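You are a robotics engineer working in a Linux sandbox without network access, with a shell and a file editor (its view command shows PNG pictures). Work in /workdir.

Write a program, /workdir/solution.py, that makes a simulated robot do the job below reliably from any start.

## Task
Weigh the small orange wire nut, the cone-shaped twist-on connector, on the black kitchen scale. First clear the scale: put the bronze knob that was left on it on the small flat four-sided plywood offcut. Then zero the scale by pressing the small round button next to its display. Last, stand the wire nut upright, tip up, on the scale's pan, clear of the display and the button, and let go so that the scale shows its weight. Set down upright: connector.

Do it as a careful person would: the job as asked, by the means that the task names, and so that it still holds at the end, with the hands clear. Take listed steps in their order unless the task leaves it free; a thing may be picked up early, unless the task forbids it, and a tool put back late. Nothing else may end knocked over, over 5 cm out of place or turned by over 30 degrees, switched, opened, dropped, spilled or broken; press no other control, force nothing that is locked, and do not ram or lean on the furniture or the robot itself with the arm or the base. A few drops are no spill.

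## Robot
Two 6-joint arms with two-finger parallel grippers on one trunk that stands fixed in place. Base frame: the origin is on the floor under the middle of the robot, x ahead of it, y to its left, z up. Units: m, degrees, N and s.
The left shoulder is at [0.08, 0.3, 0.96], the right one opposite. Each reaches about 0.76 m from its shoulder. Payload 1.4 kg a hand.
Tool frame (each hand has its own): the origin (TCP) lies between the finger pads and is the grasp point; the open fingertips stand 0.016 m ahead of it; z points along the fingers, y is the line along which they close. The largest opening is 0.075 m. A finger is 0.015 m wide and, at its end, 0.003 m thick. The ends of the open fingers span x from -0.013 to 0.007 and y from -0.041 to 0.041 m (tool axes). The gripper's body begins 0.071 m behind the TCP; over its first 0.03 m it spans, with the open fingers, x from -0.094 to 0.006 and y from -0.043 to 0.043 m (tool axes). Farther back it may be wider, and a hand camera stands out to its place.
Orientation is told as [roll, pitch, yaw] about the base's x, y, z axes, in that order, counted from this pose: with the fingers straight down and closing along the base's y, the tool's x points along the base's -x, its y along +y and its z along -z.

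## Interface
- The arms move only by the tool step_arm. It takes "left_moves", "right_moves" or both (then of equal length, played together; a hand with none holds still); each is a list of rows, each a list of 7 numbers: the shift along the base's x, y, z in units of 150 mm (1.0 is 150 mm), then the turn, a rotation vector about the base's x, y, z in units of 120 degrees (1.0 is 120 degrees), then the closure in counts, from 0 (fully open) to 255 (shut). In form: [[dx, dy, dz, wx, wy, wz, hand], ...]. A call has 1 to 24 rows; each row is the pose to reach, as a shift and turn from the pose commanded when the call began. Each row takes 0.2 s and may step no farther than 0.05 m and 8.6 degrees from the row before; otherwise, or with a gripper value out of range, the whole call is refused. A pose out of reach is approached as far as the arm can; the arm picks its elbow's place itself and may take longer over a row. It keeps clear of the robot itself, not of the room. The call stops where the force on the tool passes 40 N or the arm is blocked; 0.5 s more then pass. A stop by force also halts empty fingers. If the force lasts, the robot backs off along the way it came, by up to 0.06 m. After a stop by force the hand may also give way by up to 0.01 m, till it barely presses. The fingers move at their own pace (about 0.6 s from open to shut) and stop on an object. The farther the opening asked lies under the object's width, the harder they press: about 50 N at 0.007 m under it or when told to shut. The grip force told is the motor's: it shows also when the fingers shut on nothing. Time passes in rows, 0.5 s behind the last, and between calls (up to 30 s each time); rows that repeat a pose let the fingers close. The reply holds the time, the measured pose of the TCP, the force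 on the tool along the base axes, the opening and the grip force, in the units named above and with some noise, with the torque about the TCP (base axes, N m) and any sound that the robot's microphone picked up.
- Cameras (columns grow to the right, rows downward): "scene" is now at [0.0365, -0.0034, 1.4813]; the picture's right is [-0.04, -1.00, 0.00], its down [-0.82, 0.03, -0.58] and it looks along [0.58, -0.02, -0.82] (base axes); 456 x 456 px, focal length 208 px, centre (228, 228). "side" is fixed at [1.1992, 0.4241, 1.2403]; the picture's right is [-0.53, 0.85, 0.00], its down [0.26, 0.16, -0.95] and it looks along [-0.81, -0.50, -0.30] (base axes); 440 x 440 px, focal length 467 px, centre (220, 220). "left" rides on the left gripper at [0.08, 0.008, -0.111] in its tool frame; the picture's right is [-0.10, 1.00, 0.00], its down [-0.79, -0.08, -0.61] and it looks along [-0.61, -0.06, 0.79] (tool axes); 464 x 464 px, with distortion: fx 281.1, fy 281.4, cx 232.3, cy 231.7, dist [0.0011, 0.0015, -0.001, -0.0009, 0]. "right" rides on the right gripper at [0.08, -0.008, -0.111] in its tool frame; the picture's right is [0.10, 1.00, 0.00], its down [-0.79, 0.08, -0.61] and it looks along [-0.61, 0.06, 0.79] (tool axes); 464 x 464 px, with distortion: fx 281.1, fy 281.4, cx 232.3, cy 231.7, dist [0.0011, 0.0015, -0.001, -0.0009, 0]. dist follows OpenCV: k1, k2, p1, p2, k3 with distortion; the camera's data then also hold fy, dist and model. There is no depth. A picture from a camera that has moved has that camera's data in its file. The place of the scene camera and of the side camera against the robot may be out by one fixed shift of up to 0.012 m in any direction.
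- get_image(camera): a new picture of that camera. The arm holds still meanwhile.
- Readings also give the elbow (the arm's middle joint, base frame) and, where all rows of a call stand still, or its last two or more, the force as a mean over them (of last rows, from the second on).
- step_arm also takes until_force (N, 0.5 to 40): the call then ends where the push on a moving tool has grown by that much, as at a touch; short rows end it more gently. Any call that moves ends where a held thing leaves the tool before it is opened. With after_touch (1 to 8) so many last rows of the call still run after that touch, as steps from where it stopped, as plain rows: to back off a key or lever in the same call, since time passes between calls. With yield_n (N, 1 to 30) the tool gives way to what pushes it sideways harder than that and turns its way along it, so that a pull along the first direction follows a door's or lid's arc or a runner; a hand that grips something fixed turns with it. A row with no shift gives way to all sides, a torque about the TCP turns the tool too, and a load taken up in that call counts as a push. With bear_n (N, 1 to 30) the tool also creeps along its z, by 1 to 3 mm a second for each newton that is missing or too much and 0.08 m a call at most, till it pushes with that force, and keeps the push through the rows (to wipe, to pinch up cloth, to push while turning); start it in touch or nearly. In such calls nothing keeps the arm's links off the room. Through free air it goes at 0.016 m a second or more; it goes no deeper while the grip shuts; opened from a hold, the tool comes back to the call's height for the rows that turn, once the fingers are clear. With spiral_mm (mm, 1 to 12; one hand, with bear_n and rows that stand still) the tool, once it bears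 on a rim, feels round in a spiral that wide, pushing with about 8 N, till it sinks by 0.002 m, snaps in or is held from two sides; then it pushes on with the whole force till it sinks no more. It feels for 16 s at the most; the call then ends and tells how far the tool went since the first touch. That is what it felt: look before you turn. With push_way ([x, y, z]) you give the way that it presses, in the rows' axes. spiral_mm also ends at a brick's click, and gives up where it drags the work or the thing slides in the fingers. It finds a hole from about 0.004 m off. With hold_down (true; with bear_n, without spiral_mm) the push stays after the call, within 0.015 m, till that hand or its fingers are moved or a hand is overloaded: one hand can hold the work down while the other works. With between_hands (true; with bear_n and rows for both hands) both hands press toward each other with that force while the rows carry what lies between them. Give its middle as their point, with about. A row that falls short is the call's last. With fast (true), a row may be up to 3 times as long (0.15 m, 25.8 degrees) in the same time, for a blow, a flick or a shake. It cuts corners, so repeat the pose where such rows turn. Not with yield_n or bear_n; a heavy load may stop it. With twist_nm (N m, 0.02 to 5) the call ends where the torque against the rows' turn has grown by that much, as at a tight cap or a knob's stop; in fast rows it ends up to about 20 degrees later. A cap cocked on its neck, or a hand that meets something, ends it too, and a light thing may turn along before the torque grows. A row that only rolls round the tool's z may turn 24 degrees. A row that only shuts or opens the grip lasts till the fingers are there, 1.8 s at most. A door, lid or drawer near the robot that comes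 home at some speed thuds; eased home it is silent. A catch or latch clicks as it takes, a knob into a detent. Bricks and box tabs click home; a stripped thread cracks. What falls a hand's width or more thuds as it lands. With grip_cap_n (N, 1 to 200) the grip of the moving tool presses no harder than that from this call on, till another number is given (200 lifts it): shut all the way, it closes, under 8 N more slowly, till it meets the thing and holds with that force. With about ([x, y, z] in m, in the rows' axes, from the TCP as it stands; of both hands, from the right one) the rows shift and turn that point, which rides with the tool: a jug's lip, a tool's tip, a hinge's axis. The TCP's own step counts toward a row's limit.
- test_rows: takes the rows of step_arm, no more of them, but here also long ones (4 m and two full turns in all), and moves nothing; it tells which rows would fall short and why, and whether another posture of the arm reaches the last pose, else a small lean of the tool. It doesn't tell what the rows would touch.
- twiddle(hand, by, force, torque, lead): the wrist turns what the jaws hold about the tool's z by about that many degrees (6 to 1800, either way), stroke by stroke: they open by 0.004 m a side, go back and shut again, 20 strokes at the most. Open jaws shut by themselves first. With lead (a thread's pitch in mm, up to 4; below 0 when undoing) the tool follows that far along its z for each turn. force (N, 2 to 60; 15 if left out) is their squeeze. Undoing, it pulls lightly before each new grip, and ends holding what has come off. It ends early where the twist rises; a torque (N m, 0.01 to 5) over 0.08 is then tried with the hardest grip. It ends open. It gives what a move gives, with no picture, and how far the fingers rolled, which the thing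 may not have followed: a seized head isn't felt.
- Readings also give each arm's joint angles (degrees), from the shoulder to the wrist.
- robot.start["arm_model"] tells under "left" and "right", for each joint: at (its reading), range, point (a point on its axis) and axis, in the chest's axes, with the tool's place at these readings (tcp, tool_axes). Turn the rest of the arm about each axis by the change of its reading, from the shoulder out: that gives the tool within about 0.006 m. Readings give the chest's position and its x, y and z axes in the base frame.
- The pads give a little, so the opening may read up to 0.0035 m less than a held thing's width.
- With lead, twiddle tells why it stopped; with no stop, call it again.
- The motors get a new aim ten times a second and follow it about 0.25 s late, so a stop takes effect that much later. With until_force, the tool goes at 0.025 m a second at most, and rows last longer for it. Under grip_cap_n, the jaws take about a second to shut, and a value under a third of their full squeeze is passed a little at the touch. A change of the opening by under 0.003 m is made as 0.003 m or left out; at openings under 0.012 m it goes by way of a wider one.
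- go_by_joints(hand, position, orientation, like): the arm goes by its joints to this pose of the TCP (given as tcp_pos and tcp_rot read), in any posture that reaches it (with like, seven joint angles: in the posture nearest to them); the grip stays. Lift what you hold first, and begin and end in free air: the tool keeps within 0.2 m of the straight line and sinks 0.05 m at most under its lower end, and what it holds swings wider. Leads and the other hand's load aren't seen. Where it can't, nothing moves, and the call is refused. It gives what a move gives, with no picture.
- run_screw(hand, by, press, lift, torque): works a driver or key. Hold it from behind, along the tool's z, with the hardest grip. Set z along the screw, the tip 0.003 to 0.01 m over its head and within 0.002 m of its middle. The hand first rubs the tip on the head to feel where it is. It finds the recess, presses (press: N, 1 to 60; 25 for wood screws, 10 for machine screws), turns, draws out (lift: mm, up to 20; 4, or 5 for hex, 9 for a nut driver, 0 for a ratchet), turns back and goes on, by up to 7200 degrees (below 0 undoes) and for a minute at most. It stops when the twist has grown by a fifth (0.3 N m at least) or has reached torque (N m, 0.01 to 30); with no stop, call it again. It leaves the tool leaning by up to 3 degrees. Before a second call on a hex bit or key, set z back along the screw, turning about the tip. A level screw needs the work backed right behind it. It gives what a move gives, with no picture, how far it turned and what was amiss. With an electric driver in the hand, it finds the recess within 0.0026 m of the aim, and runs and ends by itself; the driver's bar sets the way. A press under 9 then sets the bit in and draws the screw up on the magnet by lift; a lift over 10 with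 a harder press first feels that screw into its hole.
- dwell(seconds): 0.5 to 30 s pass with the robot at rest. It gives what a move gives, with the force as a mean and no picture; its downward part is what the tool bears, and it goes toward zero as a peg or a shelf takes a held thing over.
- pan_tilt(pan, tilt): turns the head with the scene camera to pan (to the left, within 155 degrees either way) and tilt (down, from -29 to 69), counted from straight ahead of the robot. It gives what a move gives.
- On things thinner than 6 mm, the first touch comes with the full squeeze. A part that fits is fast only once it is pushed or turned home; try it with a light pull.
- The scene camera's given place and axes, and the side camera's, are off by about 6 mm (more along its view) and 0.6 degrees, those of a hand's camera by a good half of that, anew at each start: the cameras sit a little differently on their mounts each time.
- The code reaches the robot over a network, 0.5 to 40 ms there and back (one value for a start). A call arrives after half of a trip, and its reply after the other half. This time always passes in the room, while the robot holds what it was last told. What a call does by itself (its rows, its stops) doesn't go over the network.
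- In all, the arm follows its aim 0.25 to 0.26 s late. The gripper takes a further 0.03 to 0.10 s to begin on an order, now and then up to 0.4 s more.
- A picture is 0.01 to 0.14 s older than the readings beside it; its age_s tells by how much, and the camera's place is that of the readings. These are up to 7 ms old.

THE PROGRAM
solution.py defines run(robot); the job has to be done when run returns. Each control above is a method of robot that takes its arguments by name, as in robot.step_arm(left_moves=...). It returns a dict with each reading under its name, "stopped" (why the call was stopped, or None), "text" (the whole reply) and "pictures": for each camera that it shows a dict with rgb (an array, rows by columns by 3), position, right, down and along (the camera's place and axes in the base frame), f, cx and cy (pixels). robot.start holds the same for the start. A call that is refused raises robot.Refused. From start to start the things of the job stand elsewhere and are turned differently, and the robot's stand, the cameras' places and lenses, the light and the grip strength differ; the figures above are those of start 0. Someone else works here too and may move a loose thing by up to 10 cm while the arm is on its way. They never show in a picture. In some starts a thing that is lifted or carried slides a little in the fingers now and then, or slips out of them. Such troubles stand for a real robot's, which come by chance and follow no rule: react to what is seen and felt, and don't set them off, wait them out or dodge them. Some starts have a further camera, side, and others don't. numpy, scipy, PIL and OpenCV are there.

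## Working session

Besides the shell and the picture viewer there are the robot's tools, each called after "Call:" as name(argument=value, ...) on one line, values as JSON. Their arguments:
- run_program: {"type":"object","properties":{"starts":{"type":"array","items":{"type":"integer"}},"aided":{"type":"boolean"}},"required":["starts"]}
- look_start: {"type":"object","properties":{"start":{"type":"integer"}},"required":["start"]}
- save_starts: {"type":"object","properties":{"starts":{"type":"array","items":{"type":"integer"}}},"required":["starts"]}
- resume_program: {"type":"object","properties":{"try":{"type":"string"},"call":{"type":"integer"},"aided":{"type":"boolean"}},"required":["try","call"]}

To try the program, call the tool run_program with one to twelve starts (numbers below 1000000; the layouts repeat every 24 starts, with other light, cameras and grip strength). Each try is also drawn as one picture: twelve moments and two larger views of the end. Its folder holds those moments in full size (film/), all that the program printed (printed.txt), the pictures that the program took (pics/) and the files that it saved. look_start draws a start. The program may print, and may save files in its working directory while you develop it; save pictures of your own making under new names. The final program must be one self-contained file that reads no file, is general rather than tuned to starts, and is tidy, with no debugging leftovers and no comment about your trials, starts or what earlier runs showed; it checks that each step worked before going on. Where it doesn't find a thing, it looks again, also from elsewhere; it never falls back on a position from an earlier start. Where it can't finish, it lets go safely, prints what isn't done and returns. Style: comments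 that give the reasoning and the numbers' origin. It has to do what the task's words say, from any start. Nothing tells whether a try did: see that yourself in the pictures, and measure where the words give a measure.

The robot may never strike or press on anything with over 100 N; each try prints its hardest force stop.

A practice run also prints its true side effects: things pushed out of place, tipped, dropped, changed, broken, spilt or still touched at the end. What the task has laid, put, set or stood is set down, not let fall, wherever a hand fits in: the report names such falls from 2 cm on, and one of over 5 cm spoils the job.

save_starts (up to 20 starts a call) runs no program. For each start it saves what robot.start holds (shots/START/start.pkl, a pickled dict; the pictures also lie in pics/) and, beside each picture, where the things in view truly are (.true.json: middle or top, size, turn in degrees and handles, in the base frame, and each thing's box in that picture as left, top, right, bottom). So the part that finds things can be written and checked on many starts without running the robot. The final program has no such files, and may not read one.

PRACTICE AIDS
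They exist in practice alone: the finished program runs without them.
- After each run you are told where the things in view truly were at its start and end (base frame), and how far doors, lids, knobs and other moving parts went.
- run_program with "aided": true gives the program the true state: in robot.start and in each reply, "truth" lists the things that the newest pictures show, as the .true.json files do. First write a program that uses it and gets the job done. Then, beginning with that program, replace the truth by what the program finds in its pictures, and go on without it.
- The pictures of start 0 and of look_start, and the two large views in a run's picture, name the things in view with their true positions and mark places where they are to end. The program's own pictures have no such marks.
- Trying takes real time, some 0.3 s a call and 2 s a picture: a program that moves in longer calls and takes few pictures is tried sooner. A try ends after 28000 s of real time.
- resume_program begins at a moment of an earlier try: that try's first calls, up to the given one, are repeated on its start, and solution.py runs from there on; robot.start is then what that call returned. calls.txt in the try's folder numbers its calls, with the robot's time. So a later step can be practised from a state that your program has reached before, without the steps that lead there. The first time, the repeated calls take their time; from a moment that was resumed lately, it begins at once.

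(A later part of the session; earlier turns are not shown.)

```bash
cd /workdir && ls && md5sum solution.py final_candidate2.py && wc -l src/* && cat src/e_job.py
```

```text
__pycache__
build.sh
cal.pkl
dev.py
exp0.py
exp1.py
exp2.py
exp3.py
exp4.py
exp5.py
exp6.py
exp7.py
explib.py
final_candidate1.py
final_candidate2.py
heads.pkl
kin.py
lg.sh
lib.py
mkheads.py
mkspots.py
mont.py
moves.py
pics
poses.pkl
res.py
runs
scenes.pkl
shots
show.py
solution.py
spots.pkl
src
src_v1
src_v2
src_v3
start0
summ.py
t1.py
t10.py
t11.py
t12.py
t13.py
t14.py
t15.py
t16.py
t17.py
t18.py
t19.py
t2.py
t20.py
t21.py
t22.py
t23.py
t24.py
t25.py
t26.py
t27.py
t28.py
t29.py
t3.py
t30.py
t31.py
t32.py
t33.py
t34.py
t35.py
t36.py
t37.py
t38.py
t39.py
t4.py
t40.py
t41.py
t42.py
t43.py
t44.py
t45.py
t5.py
t6.py
t7.py
t8.py
t9.py
v
vis.py
ff525d89e75f9225da826fcab17855c2  solution.py
ff525d89e75f9225da826fcab17855c2  final_candidate2.py
   97 src/a_base.py
  215 src/b_vision.py
  192 src/c_find.py
  247 src/d_arm.py
  435 src/e_job.py
 1186 total
# ---------------------------------------------------------------- the job

class Thing:
    """A loose thing and the way to handle it.

    cue brings out its edges, and least_match is what its outline must reach. hold is the height at which
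    it is gripped, and openings are the gaps to come with, the roomiest first.
    """

    def __init__(self, name, profile, cue, least_match, hold, openings):
        self.name, self.profile, self.cue, self.least_match = name, profile, cue, least_match
        self.hold, self.openings = hold, openings


# Both are held near the top, which keeps the camera under the hand off the bench. The openings leave
# about 11 mm a side; the narrower one is for a nut that stands close to the scale. The nut may match
# less well than the knob: the scale can hide its foot, and its colour is tested as well.
THE_KNOB = Thing("knob", KNOB, colour_cue, 0.4, 24 * MM, (40 * MM,))
THE_NUT = Thing("wire nut", NUT, nut_cue, 0.27, 21 * MM, (34 * MM, 25 * MM))
UPRIGHT_MATCH = 0.36    # for the nut on the open pan: seen end-on, a lying one shares a third of that outline

PAD = np.array([0, 0, 6]) * MM              # where a thing is held, in tool axes: 10 mm behind the fingertips
FINGERTIP = np.array([7, 0, 16]) * MM       # the lowest corner of the shut fingers
HOVER = 38 * MM                             # this far above a grasp, the whole hand passes over knob and nut
EASY_REACH = 0.685                          # farther off, the hand must lie so flat that its camera meets the bench
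FLAT_ROLL = 74                              # the fingers' outer faces slope by 16 degrees; this roll levels one
NEAR_PAN = np.array([-35, -40, 0]) * MM     # a place at the pan's near end, which both arms reach
HEAD_POSES = (0, 45), (8, 48), (-8, 42)     # pan and tilt; each shows all of the bench that is in reach
ATTEMPTS = 7                                # at one step: at least two with each pose of the head


def lifted(position, axes, height):
    """A hand's place raised, and drawn back a little so that the elbow needn't stretch for it."""
    return position + height * (UP - 0.4 * unit(axes[:, 2] * [1, 1, 0]))


def stands_on(slab, foot):
    """Whether a foot is well inside: 12 mm is more than the nut's radius and most of the knob's."""
    return slab.outside(foot) < -12 * MM


class Load:
    """A thing in a hand, with its foot and axis in tool axes."""

    def __init__(self, arm, thing, foot):
        self.arm, self.thing, self.taken_at = arm, thing, arm.pose()
        position, axes = self.taken_at
        # The pads bring it into the middle and square to them.
        self.foot, self.axis = (foot - position) @ axes * [1, 0, 1], unit(UP @ axes * [1, 0, 1])

    def held(self):
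        """The thinnest part, the nut's tip, is 8 mm wide, and the gap reads up to 3.5 mm less."""
        return self.arm.gap > 4 * MM

    def where(self):
        position, axes = self.arm.pose()
        return position + axes @ self.foot, axes @ self.axis

    def check(self, view):
        """Notice if it has slid in the fingers, or out of them."""
        if not self.held():
            raise Failure(f"the {self.thing.name} has slipped out of the fingers")
        (foot, axis), (position, axes) = self.where(), self.arm.pose()
        foot, match = track_turned(view, self.thing.profile, axis, foot, 12 * MM, self.thing.cue(view))
        if match > 0.35:
            self.foot = (foot - position) @ axes * [1, 0, 1]


class Job:
    """What is known of the bench, and the work on it."""

    def __init__(self, robot):
        self.robot = robot
        self.left, self.right = self.arms = Arm(robot, "left"), Arm(robot, "right")
        self.scale = self.offcut = self.head_view = self.load = None
        self.active = None      # the arm that is out over the bench and has taken its bearings
        self.head_poses, self.last_seen = cycle(HEAD_POSES), {}
        for arm in self.arms:
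            arm.calibrate_lens(robot.start["pictures"][arm.side])

    # -- the room

    def park(self, arm):
        """Out of the head camera's way, and 17 cm above the bench."""
        if arm.aim is None:     # the hands begin at the bench's height, so they first go straight up
            raised = arm.pose()[0] + [-0.01, 0, 0.1]
            arm.anchor(arm.joints_for(raised, arm.facing(raised, 10))[0])
        place = np.array([0.42, 0.47 * arm.sign, BENCH_GUESS + 0.17])
        if np.linalg.norm(arm.pose()[0] - place) > 0.06:
            arm.move(place, arm.facing(place, 25), 0.035)

    def survey(self):
        """Begin afresh from a head picture; each time round, the head takes another pose."""
        for arm in self.arms:
            self.park(arm)
            arm.forget_error()
        self.active = None
        pan, tilt = next(self.head_poses)
        self.robot.pan_tilt(pan=pan, tilt=tilt)
        self.head_view = View(self.robot.get_image(camera="scene")["pictures"]["scene"])
        self.scale = find_scale(self.head_view)

    def hand_beside(self, point):
        """The arm on the point's side of the scale: it reaches both."""
        return self.left if point[1] > self.scale.top[1] else self.right

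    def slabs(self):
        return [slab for slab in (self.scale, self.offcut) if slab]

    def on_ground(self, points):
        """The points put down on what lies under them."""
        height = self.scale.top[2] - SCALE_HEIGHT
        for slab in self.slabs():
            height = np.where(slab.outside(points) < 0, slab.top[2], height)
        return points + (height - points[..., 2])[..., None] * UP

    def clearance(self, points):
        """The least distance of the points from bench, scale and offcut."""
        bench = self.scale.top[2] - SCALE_HEIGHT
        return min(points[:, 2].min() - bench, *(slab.distance(points).min() for slab in self.slabs()))

    def cheapest(self, arm, options, limit):
        """The best of (cost, position, axes, gap, ...) without its cost, or None if none is under the limit.

        A cost of 1 is a slight drawback. Room under 7 mm adds to it, as the sticking joints land up to
        5 mm off, and so does an elbow bent less than 50 degrees, which leaves little reach for corrections.
        """
        rated, best = [], None
        for option in options:
            cost, position, axes, gap = option[:4]
            room = self.clearance(position + arm.hull(gap) @ axes.T)
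            rated.append((cost + (max(0, 7 * MM - room) / (3 * MM)) ** 2, option))
        for cost, option in sorted(rated, key=lambda item: item[0]):
            if cost >= limit:
                break
            joints, miss = arm.joints_for(*option[1:3])
            cost += (max(0, 50 - joints[ELBOW]) / 14) ** 2
            if miss < 0.1 * MM and cost < limit:
                best, limit = option[1:], cost
        return best

    # -- looking

    def look(self, arm, lost=False):
        """A hand picture. With a good view of the scale, it has to agree with the scale's known place."""
        view = arm.look(self.scale, lost)
        if view.match < 0.45 and view.seen > 90 and view.eye[2] > self.scale.top[2] + 0.05:
            self.robot.dwell(seconds=1)     # the links may not have come to rest yet
            view = arm.look(self.scale, lost=True)
            if view.match < 0.3:
                raise Failure("the scale is not where it was seen")
        return view

    def take_bearings(self, arm):
        """Park the other arm, and find this one's error from a view of the whole scale."""
        self.park(self.left if arm is self.right else self.right)
        self.active = arm
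        if self.overlook(arm, self.scale.top).match < 0.5:
            raise Failure("the scale is not where it was seen")

    def overlook(self, arm, point, swing=0):
        """A hand picture from where all within 13 cm of the point shows; as steep and near as the arm can."""
        if arm is not self.active:
            self.take_bearings(arm)
        options = []
        for pitch, back in product(range(40, 62, 3), (0.125, 0.15, 0.18, 0.22)):
            axes = arm.facing(point, pitch, 0, swing)
            position = point - back * unit(axes[:, 2] * [1, 1, 0]) + 0.125 * UP
            options.append((pitch / 10 + back * 10, position, axes, FULL_GAP))
        plan = self.cheapest(arm, options, 20)
        if not plan:
            raise Failure("the arm can't get near enough for a look")
        arm.move(*plan[:2], 0.03)
        return self.look(arm, lost=True)

    def find_offcut(self):
        """The offcut hardly stands out from the bench, so a hand camera has to confirm the head's guesses."""
        # Once seen, it is first sought there again: with the knob on it, the head camera may miss it.
        for rough in ([self.offcut] if self.offcut else []) + offcut_guesses(self.head_view, self.scale):
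            view = self.overlook(self.hand_beside(rough.top), rough.top)
            offcut, match = fit_offcut(view, rough.both_ways(), lost=True)
            if match > 0.6:
                return offcut
        raise Failure("the offcut is nowhere to be seen")

    def spot(self, view, thing, around):
        """The thing's likeliest foot, and its match, within 13.5 cm of a point: that takes in the whole scale."""
        feet = around + grid(0.135, 0.135, 2 * MM)
        feet = self.on_ground(feet[np.linalg.norm(feet - around, axis=1) <= 0.135])
        for slab in self.slabs():   # else a thing on a slab also passes for one on the bench behind it
            feet = feet[~slab.hides(feet, view.eye)]
        cue = thing.cue(view)
        rough = search_turned(view, thing.profile, UP, feet, 1.5 * cv2.GaussianBlur(cue, (0, 0), 1))
        fits = [fit_turned(view, thing.profile, UP, foot, cue) for foot in rough[:6]]
        return max(((foot, match * (thing is THE_KNOB or is_orange(view, foot, UP))) for foot, match in fits),
                   key=lambda fit: fit[1])

    def find(self, thing, places, arm=None, least_match=None):
        """The foot of the upright thing. Looks at each of the places, and if need be again from both sides."""
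        for swing, place in product((0, 20, -20), places):
            foot, match = self.spot(self.overlook(arm or self.hand_beside(place), place, swing), thing, place)
            if match > (least_match or thing.least_match):
                self.last_seen[thing] = foot
                return foot
        raise Failure(f"no upright {thing.name} is to be seen")

    # -- handling

    def plan_grasp(self, arm, thing, foot):
        """The hand's offset from the foot, its axes and its opening; None if the thing had better be dragged.

        The fingers come slanting from the shoulder's side and close level, so that the thing stays upright.
        At a pitch near 48 degrees the arm reaches far, and the camera under the hand still clears the bench.
        """
        foot, options = self.on_ground(foot), []
        for pitch, swing, higher, gap in product(range(38, 64, 2), (0, 20, -20), (0, 3, 6), thing.openings):
            axes = arm.facing(foot, pitch, 0, swing)
            cost = abs(pitch - 48) / 20 + abs(swing) / 20 + higher / 4 + (gap < thing.openings[0])
            options.append((cost, foot + (thing.hold + higher * MM) * UP - axes @ PAD, axes, gap))
        # Dragging only helps with a far thing; for a near one, a tight grasp has to do.
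        plan = self.cheapest(arm, options, 4 if arm.reach_for(foot) > EASY_REACH else 15)
        return plan and (plan[0] - foot, *plan[1:])

    def close_in(self, arm, thing, foot, offset, axes, heights):
        """Come down to foot + offset by stages, with a look at the thing after each. Returns its foot.

        The last height is kept till the hand is within 3 mm, which the pads' width allows for.
        """
        for height in heights:
            step = 0.02 if height >= HOVER else 0.008
            arm.reach(lifted(foot + offset, axes, height), axes, step, 2 * MM + height / 8)
            view = self.look(arm)
            foot, match = track_turned(view, thing.profile, UP, foot, 12 * MM, thing.cue(view))
            if match < thing.least_match - 0.05:    # a little less will do, with the fingers' shadow on it
                raise Failure(f"the {thing.name} is no longer where it was seen")
            miss = np.linalg.norm(lifted(foot + offset, axes, height) - arm.pose()[0])
            if height == heights[-1] and miss < 3 * MM:
                break
        return foot

    def withdraw(self, arm):
        """Rise by more than the height of knob or nut."""
        position, axes = arm.pose()
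        arm.move(lifted(position, axes, 0.045), axes, 0.012)

    def drag(self, arm, thing, foot):
        """Pull a far thing nearer, with the flat of a finger on its top. Returns its new foot.

        Rolled on its side, the hand has its camera out of the way, so it can lie flatter and reach farther.
        Past a pitch of 70 degrees, though, its body comes close to the bench.
        """
        if arm is not self.active:
            self.take_bearings(arm)
        options = []
        for pitch, short in product((68, 70, 74, 78), (4, 8, 12, 16)):
            axes = arm.facing(foot, pitch, FLAT_ROLL * arm.sign)
            position = foot + (thing.profile[-1, 0] + 7 * MM) * UP - short * MM * axes[:, 2]    # just clear of it
            options.append(((short - 4) / 4 + abs(pitch - 69) / 4, position, axes, 0))
        plan = self.cheapest(arm, options, 15)
        if not plan:
            raise Failure(f"the {thing.name} is out of reach")
        offset, axes = plan[0] - foot, plan[1]
        arm.grip(0)
        foot = self.close_in(arm, thing, foot, offset, axes, (HOVER, 8 * MM, 8 * MM, 8 * MM))
        if self.scale.outside(foot) < 0:
            way = (self.scale.to_world(NEAR_PAN) - foot) * [1, 1, 0]
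        else:
            way = unit((arm.pivots[0] - foot) * [1, 1, 0]) * (arm.reach_for(foot) - EASY_REACH)
        way *= min(1, 0.1 / np.linalg.norm(way))    # a new look after 10 cm at the most
        # Aimed 8 mm low, the finger bears on it with some 2 N and stays on it while the joints stick and slip.
        arm.reach(foot + offset - 9 * MM * UP, axes, 0.004, 1.5 * MM, moves=2)
        arm.move(arm.pose()[0] + way, axes, 0.004, sink=8 * MM)
        self.withdraw(arm)
        return self.find(thing, [self.on_ground(foot + way)], arm)

    def pick(self, arm, thing, foot):
        """Grip a thing. Where it stands too far off for that, the nearer arm first drags it in."""
        for _ in range(3):
            if arm is not self.active:
                foot = self.find(thing, [foot], arm)
            plan = self.plan_grasp(arm, thing, foot)
            if plan:
                break
            foot = self.drag(min(self.arms, key=lambda either: either.reach_for(foot)), thing, foot)
        else:
            raise Failure(f"the {thing.name} is out of reach")
        offset, axes, gap = plan
        arm.grip(gap)
        foot = self.close_in(arm, thing, foot, offset, axes, (HOVER, 12 * MM, 0, 0, 0, 0))
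        self.load = Load(arm, thing, foot)
        arm.grip(0)
        if arm.gap < 7 * MM:    # thinner than any part of them, so at most a rim is pinched
            raise Failure(f"the fingers have got no proper hold of the {thing.name}")

    def plan_place(self, spots):
        """The best of some (cost, spot), and the hand's axes that keep the load upright there."""
        load, options = self.load, []
        for (cost, spot), pitch in product(spots, range(34, 64, 2)):
            axes = load.arm.facing(spot, pitch)
            lean = np.degrees(np.arccos(min(1, axes[2] @ load.axis)))   # the nut topples from about 35 degrees
            options.append((cost + (lean / 5) ** 2, spot - axes @ load.foot, axes, 30 * MM, spot))
        plan = self.cheapest(load.arm, options, 40)
        if not plan:
            raise Failure(f"the place for the {load.thing.name} is out of reach")
        return plan[3], plan[1]

    def carry(self, spot, axes):
        """Lift the load 14 mm clear of scale and offcut, and bring it over a spot. Returns a picture from there."""
        load, arm, level = self.load, self.load.arm, self.scale.top[2] + 14 * MM
        for place, turned in ((load.where()[0], arm.pose()[1]), (spot, axes)):
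            arm.reach(lifted(place - turned @ load.foot, turned, level - place[2]), turned, 0.012, 4 * MM)
            view = self.look(arm)
            load.check(view)
        return view

    def set_down(self, position, axes):
        """The soft arm, aimed 3 mm too low, presses with about 1 N: the load stands before it's let go."""
        arm = self.load.arm
        arm.reach(position + 4 * MM * UP, axes, 0.005, 2.5 * MM)
        arm.reach(position - 3 * MM * UP, axes, 0.003, 1.5 * MM, moves=2)
        self.release()

    def release(self):
        """Open by no more than clears the load, as there may be little room beside it, and rise."""
        load, self.load = self.load, None
        self.last_seen[load.thing] = self.on_ground(load.where()[0])
        load.arm.grip(34 * MM)
        self.withdraw(load.arm)

    def back_off(self):
        """After a trouble: what is still in a hand goes back to where it was taken, and low hands rise."""
        if self.load and self.load.held():
            position, axes = self.load.taken_at
            height = max(0, self.load.arm.pose()[0][2] - position[2])
            self.load.arm.move(position + height * UP, axes, 0.012)
            self.set_down(position, axes)
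        elif self.load:
            self.release()
        for arm in self.arms:
            for _ in range(3):
                if self.scale and arm.pose()[0][2] < self.scale.top[2] + 0.08:
                    self.withdraw(arm)

    # -- the three steps; each begins with a fresh look, so that it can be begun again

    def clear_scale(self):
        """Move the knob to the middle of the offcut, and see that it stands there."""
        self.offcut = self.find_offcut()
        arm = self.hand_beside(self.offcut.top)
        places = [self.scale.top, self.last_seen.get(THE_KNOB, (self.scale.top + self.offcut.top) / 2)]
        foot = self.find(THE_KNOB, places, arm)
        if stands_on(self.offcut, foot):
            return
        self.pick(arm, THE_KNOB, foot)
        spot, axes = self.plan_place([(0, self.offcut.top)])
        # The offcut is loose, too, so it is found once more from right above, where the knob hides a part.
        self.offcut, match = fit_offcut(self.carry(spot, axes), [self.offcut], lost=True)
        if match < 0.45:
            raise Failure("the offcut is no longer where it was seen")
        self.set_down(self.offcut.top - axes @ self.load.foot, axes)
        view = self.overlook(arm, self.offcut.top)
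        self.offcut, match = fit_offcut(view, [self.offcut], lost=True)
        foot, knob_match = self.spot(view, THE_KNOB, self.offcut.top)
        if match < 0.55 or knob_match < THE_KNOB.least_match or not stands_on(self.offcut, foot):
            raise Failure("the knob does not stand on the offcut")

    def tare(self):
        """Press the button with the shut fingers, steeply so that nothing else touches, till it clicks."""
        button = self.scale.to_world(BUTTON_AT)
        arm = self.hand_beside(button)
        self.take_bearings(arm)
        options = []
        for pitch in range(30, 56, 2):
            axes = arm.facing(button, pitch)
            options.append((abs(pitch - 36) / 10, lifted(button - axes @ FINGERTIP, axes, 0.03), axes, 0))
        plan = self.cheapest(arm, options, 10)
        if not plan:
            raise Failure("the button is out of reach")
        axes = plan[1]
        touch = button - axes @ FINGERTIP
        arm.grip(0)
        arm.move(*plan[:2])
        for _ in range(2):
            self.look(arm)
            arm.reach(touch + 12 * MM * UP, axes, 0.006, 2.5 * MM)
        arm.move(touch - 2 * MM * UP, axes, 0.003)
        heard = arm.reply["text"]
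        # The force reading is mostly friction, so the push grows by steps instead, to 15 N at the most.
        for _ in range(5):
            arm.press(2.5)
            heard += arm.reply["text"]
            if "click" in heard:
                arm.press(2.5)      # the click comes part way down; this takes the button right home
                self.withdraw(arm)
                return
        raise Failure("the button did not click")

    def weigh(self):
        """Stand the nut on the pan, as near its middle as the arm can hold it upright, and see that it stands."""
        pan = Slab(self.scale.to_world(PAN_AT), self.scale.yaw, PAN_HALF)
        foot = self.find(THE_NUT, nut_guesses(self.head_view, self.scale) + [self.last_seen.get(THE_NUT, pan.top)])
        if not stands_on(pan, foot):
            self.pick(self.hand_beside(foot), THE_NUT, foot)
            # The outermost of these spots still leave 17 mm between the nut and the pan's edge.
            foot, axes = self.plan_place([((np.linalg.norm(at) / (40 * MM)) ** 2, pan.to_world(at))
                                          for at in grid(45 * MM, 45 * MM, 15 * MM)])
            self.carry(foot, axes)
            self.set_down(foot - axes @ self.load.foot, axes)
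        if not stands_on(pan, self.find(THE_NUT, [foot], self.active, UPRIGHT_MATCH)):
            raise Failure("the wire nut does not stand on the pan")


def run(robot):
    job = Job(robot)
    steps = [("put the knob on the offcut", job.clear_scale), ("zero the scale", job.tare),
             ("stand the wire nut on the pan", job.weigh)]
    troubles = 0
    while steps and troubles < ATTEMPTS:
        try:
            job.back_off()
            job.survey()
            while steps:
                steps[0][1]()
                steps, troubles = steps[1:], 0
        except (Failure, robot.Refused) as trouble:
            print(f"Trying to {steps[0][0]}: {trouble}.")
            troubles += 1
    for name, _ in steps:
        print(f"Not done: {name}.")
    try:
        job.back_off()
        for arm in job.arms:
            job.park(arm)
    except (Failure, robot.Refused) as trouble:
        print(f"Not done: take the hands away, as {trouble}.")
```

View /workdir/runs/029_start1032/pics/091_right.png

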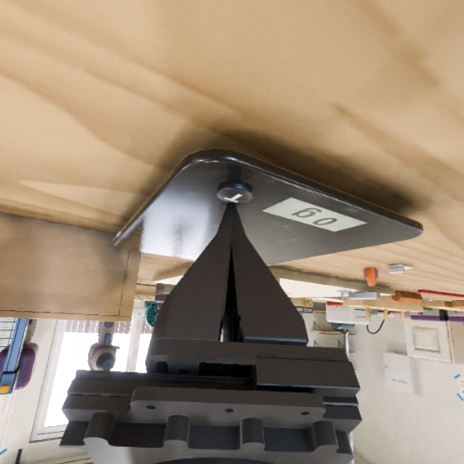

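```bash
cd /workdir && cat src/a_base.py src/d_arm.py
```

```text
"""Weigh the wire nut: knob from the scale onto the offcut, zero the scale, nut upright onto the pan.

The arms' readings are off by up to 6 degrees and 25 mm, far too much for a nut that is 16 mm wide, so
the scale serves as the landmark. The head camera gives the rough layout. Each hand picture is then
matched to the scale's outline, which tells where that hand truly is, and to the outline of the thing
to be handled. One hand works at a time: the one on the side of the scale where the work lies.

Each step ends with a check. After any trouble the hands back off, and the step begins again with new
pictures. Lengths are in metres and angles in degrees, unless a name or comment says otherwise.
"""
from itertools import cycle, product

import cv2
import numpy as np
from scipy import ndimage
from scipy.spatial.transform import Rotation

MM = 0.001
UP = np.array([0.0, 0.0, 1.0])

# Sizes of the things, as measured in close pictures. Places on the scale count from the middle of its
# top, with x running from the display to the far end.
SCALE_HALF, SCALE_HEIGHT = np.array([110, 85]) * MM, 18 * MM
SCALE_CORNER, SCALE_PLATE = 18 * MM, 5.5 * MM       # the top plate's corner radius and thickness
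DISPLAY_AT, DISPLAY_HALF = np.array([-86.5, -0.5, 0]) * MM, np.array([12.3, 31]) * MM
BUTTON_AT = np.array([-86, -55, 3]) * MM
PAN_AT, PAN_HALF = np.array([18, 0, 0]) * MM, np.array([70, 70]) * MM
OFFCUT_CORNERS = np.array([(50, -35, 0), (46, 25, 0), (-50, 39, 0), (-50, -30, 0)]) * MM    # from its pencil cross
OFFCUT_HALF, OFFCUT_HEIGHT = np.array([49, 32.5]) * MM, 18 * MM     # the rectangle that comes nearest
# Knob and nut are turned shapes: (height, radius) from the foot upward.
KNOB = np.array([(2, 16), (8, 15.2), (13, 5.8), (23, 5), (27, 8.8)]) * MM   # a chamfer hides its lowest 2 mm
NUT = np.array([(0, 8), (25, 4)]) * MM
# Only a first guess at a workbench's height; the scale's size in the picture settles it.
BENCH_GUESS = 0.88


class Failure(Exception):
    """A step that could not be done."""


def unit(v):
    return v / (np.linalg.norm(v, axis=-1, keepdims=True) + 1e-12)


def turn(vector):
    """Matrix of a rotation vector given in radians."""
    return cv2.Rodrigues(np.asarray(vector, float))[0]


def turn_between(a, b):
    """Rotation vector (radians, base axes) that takes the axes a to the axes b."""
    return Rotation.from_matrix(b @ a.T).as_rotvec()


def about_z(degrees):
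    return turn(np.radians(degrees) * UP)


def grid(half_x, half_y, step):
    """Level points that fill a rectangle around the origin."""
    xs, ys = (np.linspace(-h, h, 2 * int(h / step) + 1) for h in (half_x, half_y))
    return np.array([(x, y, 0.0) for x in xs for y in ys])


class Slab:
    """A flat box on the bench, known by the middle of its top face, its yaw and its half sides."""

    def __init__(self, top, yaw, half):
        self.top, self.yaw, self.half = np.array(top, float), float(yaw), half
        self.axes = about_z(yaw)

    def both_ways(self):
        """A bare rectangle doesn't tell which end is which."""
        return self, Slab(self.top, self.yaw + 180, self.half)

    def to_world(self, points):
        return self.top + points @ self.axes.T

    def to_local(self, points):
        return (points - self.top) @ self.axes

    def outside(self, points):
        """How far points lie outside the edge, seen from above; negative inside."""
        over = np.abs(self.to_local(points)[..., :2]) - self.half
        return np.linalg.norm(np.maximum(over, 0), axis=-1) + np.minimum(over.max(-1), 0)

    def hides(self, points, eye):
        """Which points lie behind the slab's top face, seen from the eye."""
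        share = (self.top[2] - points[:, 2:]) / (eye[2] - points[:, 2:])
        return (share[:, 0] > 0.01) & (self.outside(points + share * (eye - points)) < 0)

    def distance(self, points):
        """How far points lie from the slab itself; negative inside."""
        beside, above = self.outside(points), points[..., 2] - self.top[2]
        return np.hypot(np.maximum(beside, 0), np.maximum(above, 0)) + np.minimum(np.maximum(beside, above), 0)


# ---------------------------------------------------------------- one arm

FINGERS_DOWN = np.diag([-1.0, 1.0, -1.0])       # the tool's axes at roll, pitch and yaw 0
FULL_GAP = 75 * MM
# One finger's corners in tool axes, with y counted outward from its pad: a wedge, measured in the hand picture.
FINGER = np.array([(7, 0, 16), (7, 3, 16), (-4, 0, 16), (7, 6, -10), (7, 27, -65), (7, 0, -70), (-45, 0, -50)]) * MM
FINGER_APEX = np.array([6.5, 39, 15.5]) * MM    # the open finger's outermost point, as its camera sees it
CAMERA_BOX = np.array(list(product((-13, 13), (-13, 13), (-22, 0)))) * MM      # its housing, measured from the lens
GRIPPER_BOX = np.array(list(product((-94, 6), (-43, 43), (-101, -71)))) * MM   # from the manual
# Measured for each joint: how far it trails its aim in a slow sweep, and its torque for that lag.
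FRICTION = np.array([0.2, 0.75, 0.3, 0.25, 0.3, 0.3])   # degrees
STIFFNESS = np.array([80, 80, 80, 10, 10, 10])          # N m a radian
ELBOW, LEAST_BEND = 2, 31   # with a straighter elbow the arm no longer follows its rows truly
JOINT_STEP = 4.5    # degrees a row; after faster moves the links drift on for a second, unseen by the motors
GRIP_FORCE = 20     # newtons: ample for the knob, which the scale shows as 35 g, and gentle on the nut's plastic
# What the readings may be off by, sized to add up to the manual's 2 to 6 degrees: an offset of each
# joint (radians) and a shift of the shoulder, which last, and a wobble of the tool (backlash, flex),
# which changes with each move.
LASTING = np.r_[np.radians([1.5, 1.5, 1.5, 2, 2, 2]), 12 * MM, 12 * MM, 12 * MM]
WOBBLE = np.r_[1.5 * MM, 2.5 * MM, 2 * MM, np.radians([0.4, 0.3, 0.4])]


class Arm:
    """Moves one hand. Poses are true ones, in the scale's world; self.error turns them into readings.

    The error is laid out as LASTING and WOBBLE are, and self.doubt is its covariance.
    """

    def __init__(self, robot, side):
        self.robot, self.side, self.sign = robot, side, 1 if side == "left" else -1
        model = robot.start["arm_model"][side]
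        chest = np.array(robot.start["chest position"])
        # The model lists seven joints; the one that this arm lacks has no axis.
        self.used = [i for i, axis in enumerate(model["axis"]) if np.linalg.norm(axis) > 0.5]
        self.rest = np.array(model["at"], float)[self.used]
        self.limits = np.array(model["range"], float)[self.used].T + [[3], [-3]]    # kept off the end stops
        self.limits[0, ELBOW] = LEAST_BEND
        self.pivots = np.array(model["point"])[self.used] + chest
        self.hinges = unit(np.array(model["axis"], float)[self.used])
        self.rest_position = np.array(model["tcp"]) + chest
        self.rest_axes = Rotation.from_matrix(np.array(model["tool_axes"]).T).as_matrix()
        self.forget_error()
        # The camera as the manual gives it: tipped by 37.8 degrees toward the fingers, 5.6 degrees askew.
        self.lens = np.array([80.4, 8 * self.sign, -110.5]) * MM
        self.lens_axes = about_z(5.6 * self.sign) @ turn([0, np.radians(-37.8), 0]) @ about_z(90)
        self.lens_true = self.lens
        self.aim, self.aim_joints, self.closure = None, None, 0
        self.absorb(robot.start)

    def forget_error(self):
        self.error, self.doubt = np.zeros(15), np.diag(np.r_[LASTING, WOBBLE]) ** 2

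    # -- kinematics

    def forward(self, joints):
        """Position and axes of the tool at these joint angles, and the Jacobian (per radian)."""
        axes, shift, pivots, hinges = np.eye(3), np.zeros(3), [], []
        for pivot, hinge, angle in zip(self.pivots, self.hinges, np.radians(joints - self.rest)):
            pivots.append(axes @ pivot + shift)
            hinges.append(axes @ hinge)
            axes = axes @ turn(hinge * angle)
            shift = pivots[-1] - axes @ pivot
        position = axes @ self.rest_position + shift
        return position, axes @ self.rest_axes, np.c_[np.cross(hinges, position - np.array(pivots)), hinges].T

    def inverse(self, position, axes, joints, offset=0.0, limits=(-360, 360)):
        """Joint angles within the limits for which joints + offset come nearest to this pose, and the miss."""
        lever = np.array([1, 1, 1, 0.1, 0.1, 0.1])      # a radian counts as 0.1 m
        joints = np.clip(joints, *limits)
        for _ in range(40):
            here, here_axes, jacobian = self.forward(joints + offset)
            miss, jacobian = np.r_[position - here, turn_between(here_axes, axes)] * lever, jacobian * lever[:, None]
            for _ in range(2):      # the second time without the joints that are at a limit
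                step = np.degrees(jacobian.T @ np.linalg.solve(jacobian @ jacobian.T + 2e-5 * np.eye(6), miss))
                jacobian[:, (joints <= limits[0]) & (step < 0) | (joints >= limits[1]) & (step > 0)] = 0
            if np.abs(step).max() < 0.003:
                break
            joints = np.clip(joints + step / max(1, np.abs(step).max() / 15), *limits)
        return joints, np.linalg.norm(miss)

    def joints_for(self, position, axes, seed=None):
        """Joint readings at which the tool truly has this pose, and the miss."""
        return self.inverse(position - self.error[6:9] - self.error[9:12], turn(-self.error[12:]) @ axes,
                            self.rest if seed is None else seed, np.degrees(self.error[:6]), self.limits)

    def pose(self):
        """The tool's true position and axes, as well as they are known."""
        position, axes, _ = self.forward(self.joints + np.degrees(self.error[:6]))
        return position + self.error[6:9] + self.error[9:12], turn(self.error[12:]) @ axes

    def reach_for(self, point):
        """How far a point is from the first joint's upright axis."""
        return np.linalg.norm((point - self.error[6:9] - self.pivots[0])[:2])

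    def facing(self, point, pitch, roll=0.0, swing=0.0):
        """Tool axes that point away from the shoulder toward a point, pitched up from straight down."""
        dx, dy = (point - self.pivots[0])[:2]
        heading = np.degrees(np.arctan2(dy, dx)) + swing
        return about_z(heading) @ turn([0, -np.radians(pitch), 0]) @ FINGERS_DOWN @ about_z(roll)

    # -- moving

    def absorb(self, reply):
        """Take over the readings. The TCP is given more finely than the joints, so they are solved from it."""
        position = np.array(reply[self.side + "_tcp_pos"], float)
        axes = Rotation.from_euler("xyz", reply[self.side + "_tcp_rot"], degrees=True).as_matrix() @ FINGERS_DOWN
        self.joints = self.inverse(position, axes, np.array(reply[self.side + "_joint angles"], float)[self.used])[0]
        self.gap = reply[self.side + "_finger_gap"]
        self.reply = reply

    def anchor(self, joints):
        """Go by the joints, which also makes the commanded pose known; rows only count from it."""
        position, axes, _ = self.forward(joints)
        like = np.zeros(7)
        like[self.used] = joints
        angles = Rotation.from_matrix(axes @ FINGERS_DOWN).as_euler("xyz", degrees=True)
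        self.absorb(self.robot.go_by_joints(hand=self.side, position=position.tolist(), orientation=angles.tolist(),
                                            like=like.tolist()))
        self.aim, self.aim_joints = (position, axes), joints

    def play(self, path, **options):
        """Command a list of joint angles as rows, each well within the manual's 0.05 m and 8.6 degrees."""
        poses, last = [self.aim], self.aim_joints
        for joints in path:
            ends = poses[-1], self.forward(joints)
            parts = int(max(np.linalg.norm(ends[1][0] - ends[0][0]) / 0.04, np.abs(joints - last).max() / JOINT_STEP,
                            np.degrees(np.linalg.norm(turn_between(ends[0][1], ends[1][1]))) / 7)) + 1
            poses += [self.forward(last + (joints - last) * (i + 1) / parts)[:2] for i in range(parts)]
            last = joints
        for first in range(1, len(poses), 24):      # a call takes 24 rows, in units of 0.15 m and 120 degrees
            chunk = poses[first:first + 24]
            rows = [[*((position - self.aim[0]) / 0.15).tolist(),
                     *(np.degrees(turn_between(self.aim[1], axes)) / 120).tolist(), self.closure]
                    for position, axes in chunk]
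            self.absorb(self.robot.step_arm(**{self.side + "_moves": rows}, **options))
            self.aim = chunk[-1]
            why = self.reply["stopped"]
            if why:     # after a stop the robot holds about the measured pose; anchoring makes that exact
                self.aim, self.aim_joints = self.forward(self.joints)[:2], self.joints
                self.anchor(self.joints)
                raise Failure(f"the {self.side} arm was stopped: {why}")
        self.aim_joints = path[-1]

    def move(self, position, axes, step=0.02, sink=0.0):
        """Go straight to a pose, step metres a row, with each joint aimed ahead by its friction.

        With sink, the whole way is aimed that much lower, so that the hand bears on what is under it.
        """
        start, start_axes = self.pose()
        shift, spin = position - start, turn_between(start_axes, axes)
        count = int(max(np.linalg.norm(shift) / step, np.linalg.norm(spin) / (5 * step))) + 1
        joints, lead, path = self.joints, self.aim_joints - self.joints, []
        if count > 2:       # the extra lead of a joint that had stuck would make a longer move overshoot
            lead = np.clip(lead, -1.3 * FRICTION, 1.3 * FRICTION)
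        for share in np.arange(1, count + 1) / count:
            following = self.joints_for(start + share * shift - sink * UP, turn(share * spin) @ start_axes, joints)[0]
            way = np.sign(following - joints) * (np.abs(following - joints) > 0.03)
            lead = np.where(way == 0, lead, way * np.maximum(way * lead, 0.85 * FRICTION))
            joints = following
            path.append(joints + lead)
        self.play(path + 2 * path[-1:])     # two rows more, as the arm follows 0.25 s late

    def reach(self, position, axes, step, within, moves=3):
        """Move, and correct till the readings are there. A joint that sticks is aimed farther each time."""
        for _ in range(moves):
            self.move(position, axes, step)
            if np.linalg.norm(self.pose()[0] - position) < within:
                break

    def press(self, force):
        """Bear down by so many newtons more. Aimed straight down, the soft wrist would make the fingertip skid."""
        torques = -force * self.forward(self.joints)[2][2]
        self.play(3 * [self.aim_joints + np.degrees(torques / STIFFNESS)])

    def grip(self, gap):
        """Open or shut. Joints that still strain against their friction would creep meanwhile, so they are eased."""
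        self.closure = int(round(255 * (1 - gap / FULL_GAP)))
        self.play(4 * [self.joints + 0.3 * (self.aim_joints - self.joints)], grip_cap_n=GRIP_FORCE)

    # -- seeing

    def calibrate_lens(self, shot):
        """The camera sits some millimetres off its mount; the two open fingertips in its picture tell by how much."""
        view = View(shot)
        view.eye, view.axes = self.lens, self.lens_axes     # all in tool axes
        warm = view.rgb[..., 0] - 0.6 * view.rgb[..., 2]
        apexes = FINGER_APEX * np.array([[1, -1, 1], [1, 1, 1]])
        rays = []
        for column, row in np.round(view.project(apexes)).astype(int):
            # The tip is the top of the dark shape that comes in from below; 32 pixels are 16 mm there.
            patch = warm[row - 35:row + 65, column - 32:column + 32]
            dark = cv2.resize(patch, None, fx=4, fy=4, interpolation=cv2.INTER_CUBIC) < (
                np.percentile(patch, 5) + np.median(patch[:20])) / 2
            labels = ndimage.label(dark)[0]
            rows, columns = np.nonzero(labels == np.bincount(labels[-1], dark[-1]).argmax())
            tip = (columns[rows < rows.min() + 8].mean() + 0.5) / 4 - 0.5, rows.min() / 4 - 0.5
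            rays.append(self.lens_axes @ view.rays(np.add(tip, (column - 32, row - 35)))[0])
        # The lens is where the two rays, laid through the fingertips, meet.
        lengths = np.linalg.lstsq(np.c_[-rays[0], rays[1]], apexes[1] - apexes[0], rcond=None)[0]
        lens = np.mean(apexes - lengths[:, None] * rays, axis=0)
        if np.linalg.norm(lens - self.lens) < 20 * MM:      # more than any mount is off by: not a fingertip
            self.lens_true = lens

    def fingers(self, gap):
        """The corners of both fingers in tool axes."""
        return [(FINGER + [0, gap / 2, 0]) * [1, sign, 1] for sign in (1, -1)]

    def hull(self, gap):
        """Points in tool axes on what may touch first: the fingers' edges, the camera, the gripper's body."""
        fingers = [corners[a] + share * (corners[b] - corners[a]) for corners in self.fingers(gap)
                   for a, b in ((0, 2), (1, 3), (3, 4), (2, 6)) for share in (0, 0.33, 0.67, 1)]
        return np.r_[fingers, self.lens_true + CAMERA_BOX @ self.lens_axes.T, GRIPPER_BOX]

    def place_camera(self, view):
        """Give a hand picture its camera's true place."""
        position, axes = self.pose()
        view.eye, view.axes = position + axes @ self.lens_true, axes @ self.lens_axes

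    def look(self, scale, lost=False):
        """A hand picture, with the arm's error brought up to date from the scale's outline in it."""
        view = View(self.robot.get_image(camera=self.side)["pictures"][self.side])
        view.eye, view.axes, hidden = self.lens_true, self.lens_axes, np.zeros_like(view.free)
        for corners in self.fingers(self.gap):
            pixels = np.round(view.project(corners)).astype(np.int32)
            cv2.fillConvexPoly(hidden, cv2.convexHull(pixels), 1)
        hidden[int(view.centre[1] + 0.3 * view.focal[1]):] = 1     # the gripper's body
        view.free[cv2.dilate(hidden, np.ones((9, 9), np.uint8)) > 0] = 0

        # A Kalman filter. Since the last picture, the wobble has partly changed and the rest hardly.
        fade = np.r_[np.ones(9), np.full(6, 0.7)]
        self.error = self.error * fade
        self.doubt = self.doubt * np.outer(fade, fade) + np.diag(np.r_[0.02 * LASTING, 0.7 * WOBBLE]) ** 2
        self.place_camera(view)
        position, _, jacobian = self.forward(self.joints + np.degrees(self.error[:6]))
        effect = np.c_[jacobian, np.eye(6, 3), np.eye(6)]           # of the errors on the tool's pose ...
        effect[:3] += np.cross(effect[3:].T, view.eye - position).T  # ... and so on the camera's
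        spread = effect @ self.doubt @ effect.T
        change, remaining, view.match, view.seen = fit_camera(view, scale, spread, lost)
        # A scrap of the outline, or one seen edge-on, would fit many poses.
        if view.match > 0.4 and view.seen > 15 and view.eye[2] > scale.top[2] + 15 * MM:
            gain = self.doubt @ effect.T @ np.linalg.inv(spread)
            self.error = self.error + gain @ change
            self.doubt = self.doubt - gain @ (spread - remaining) @ gain.T
            self.place_camera(view)
        return view
```

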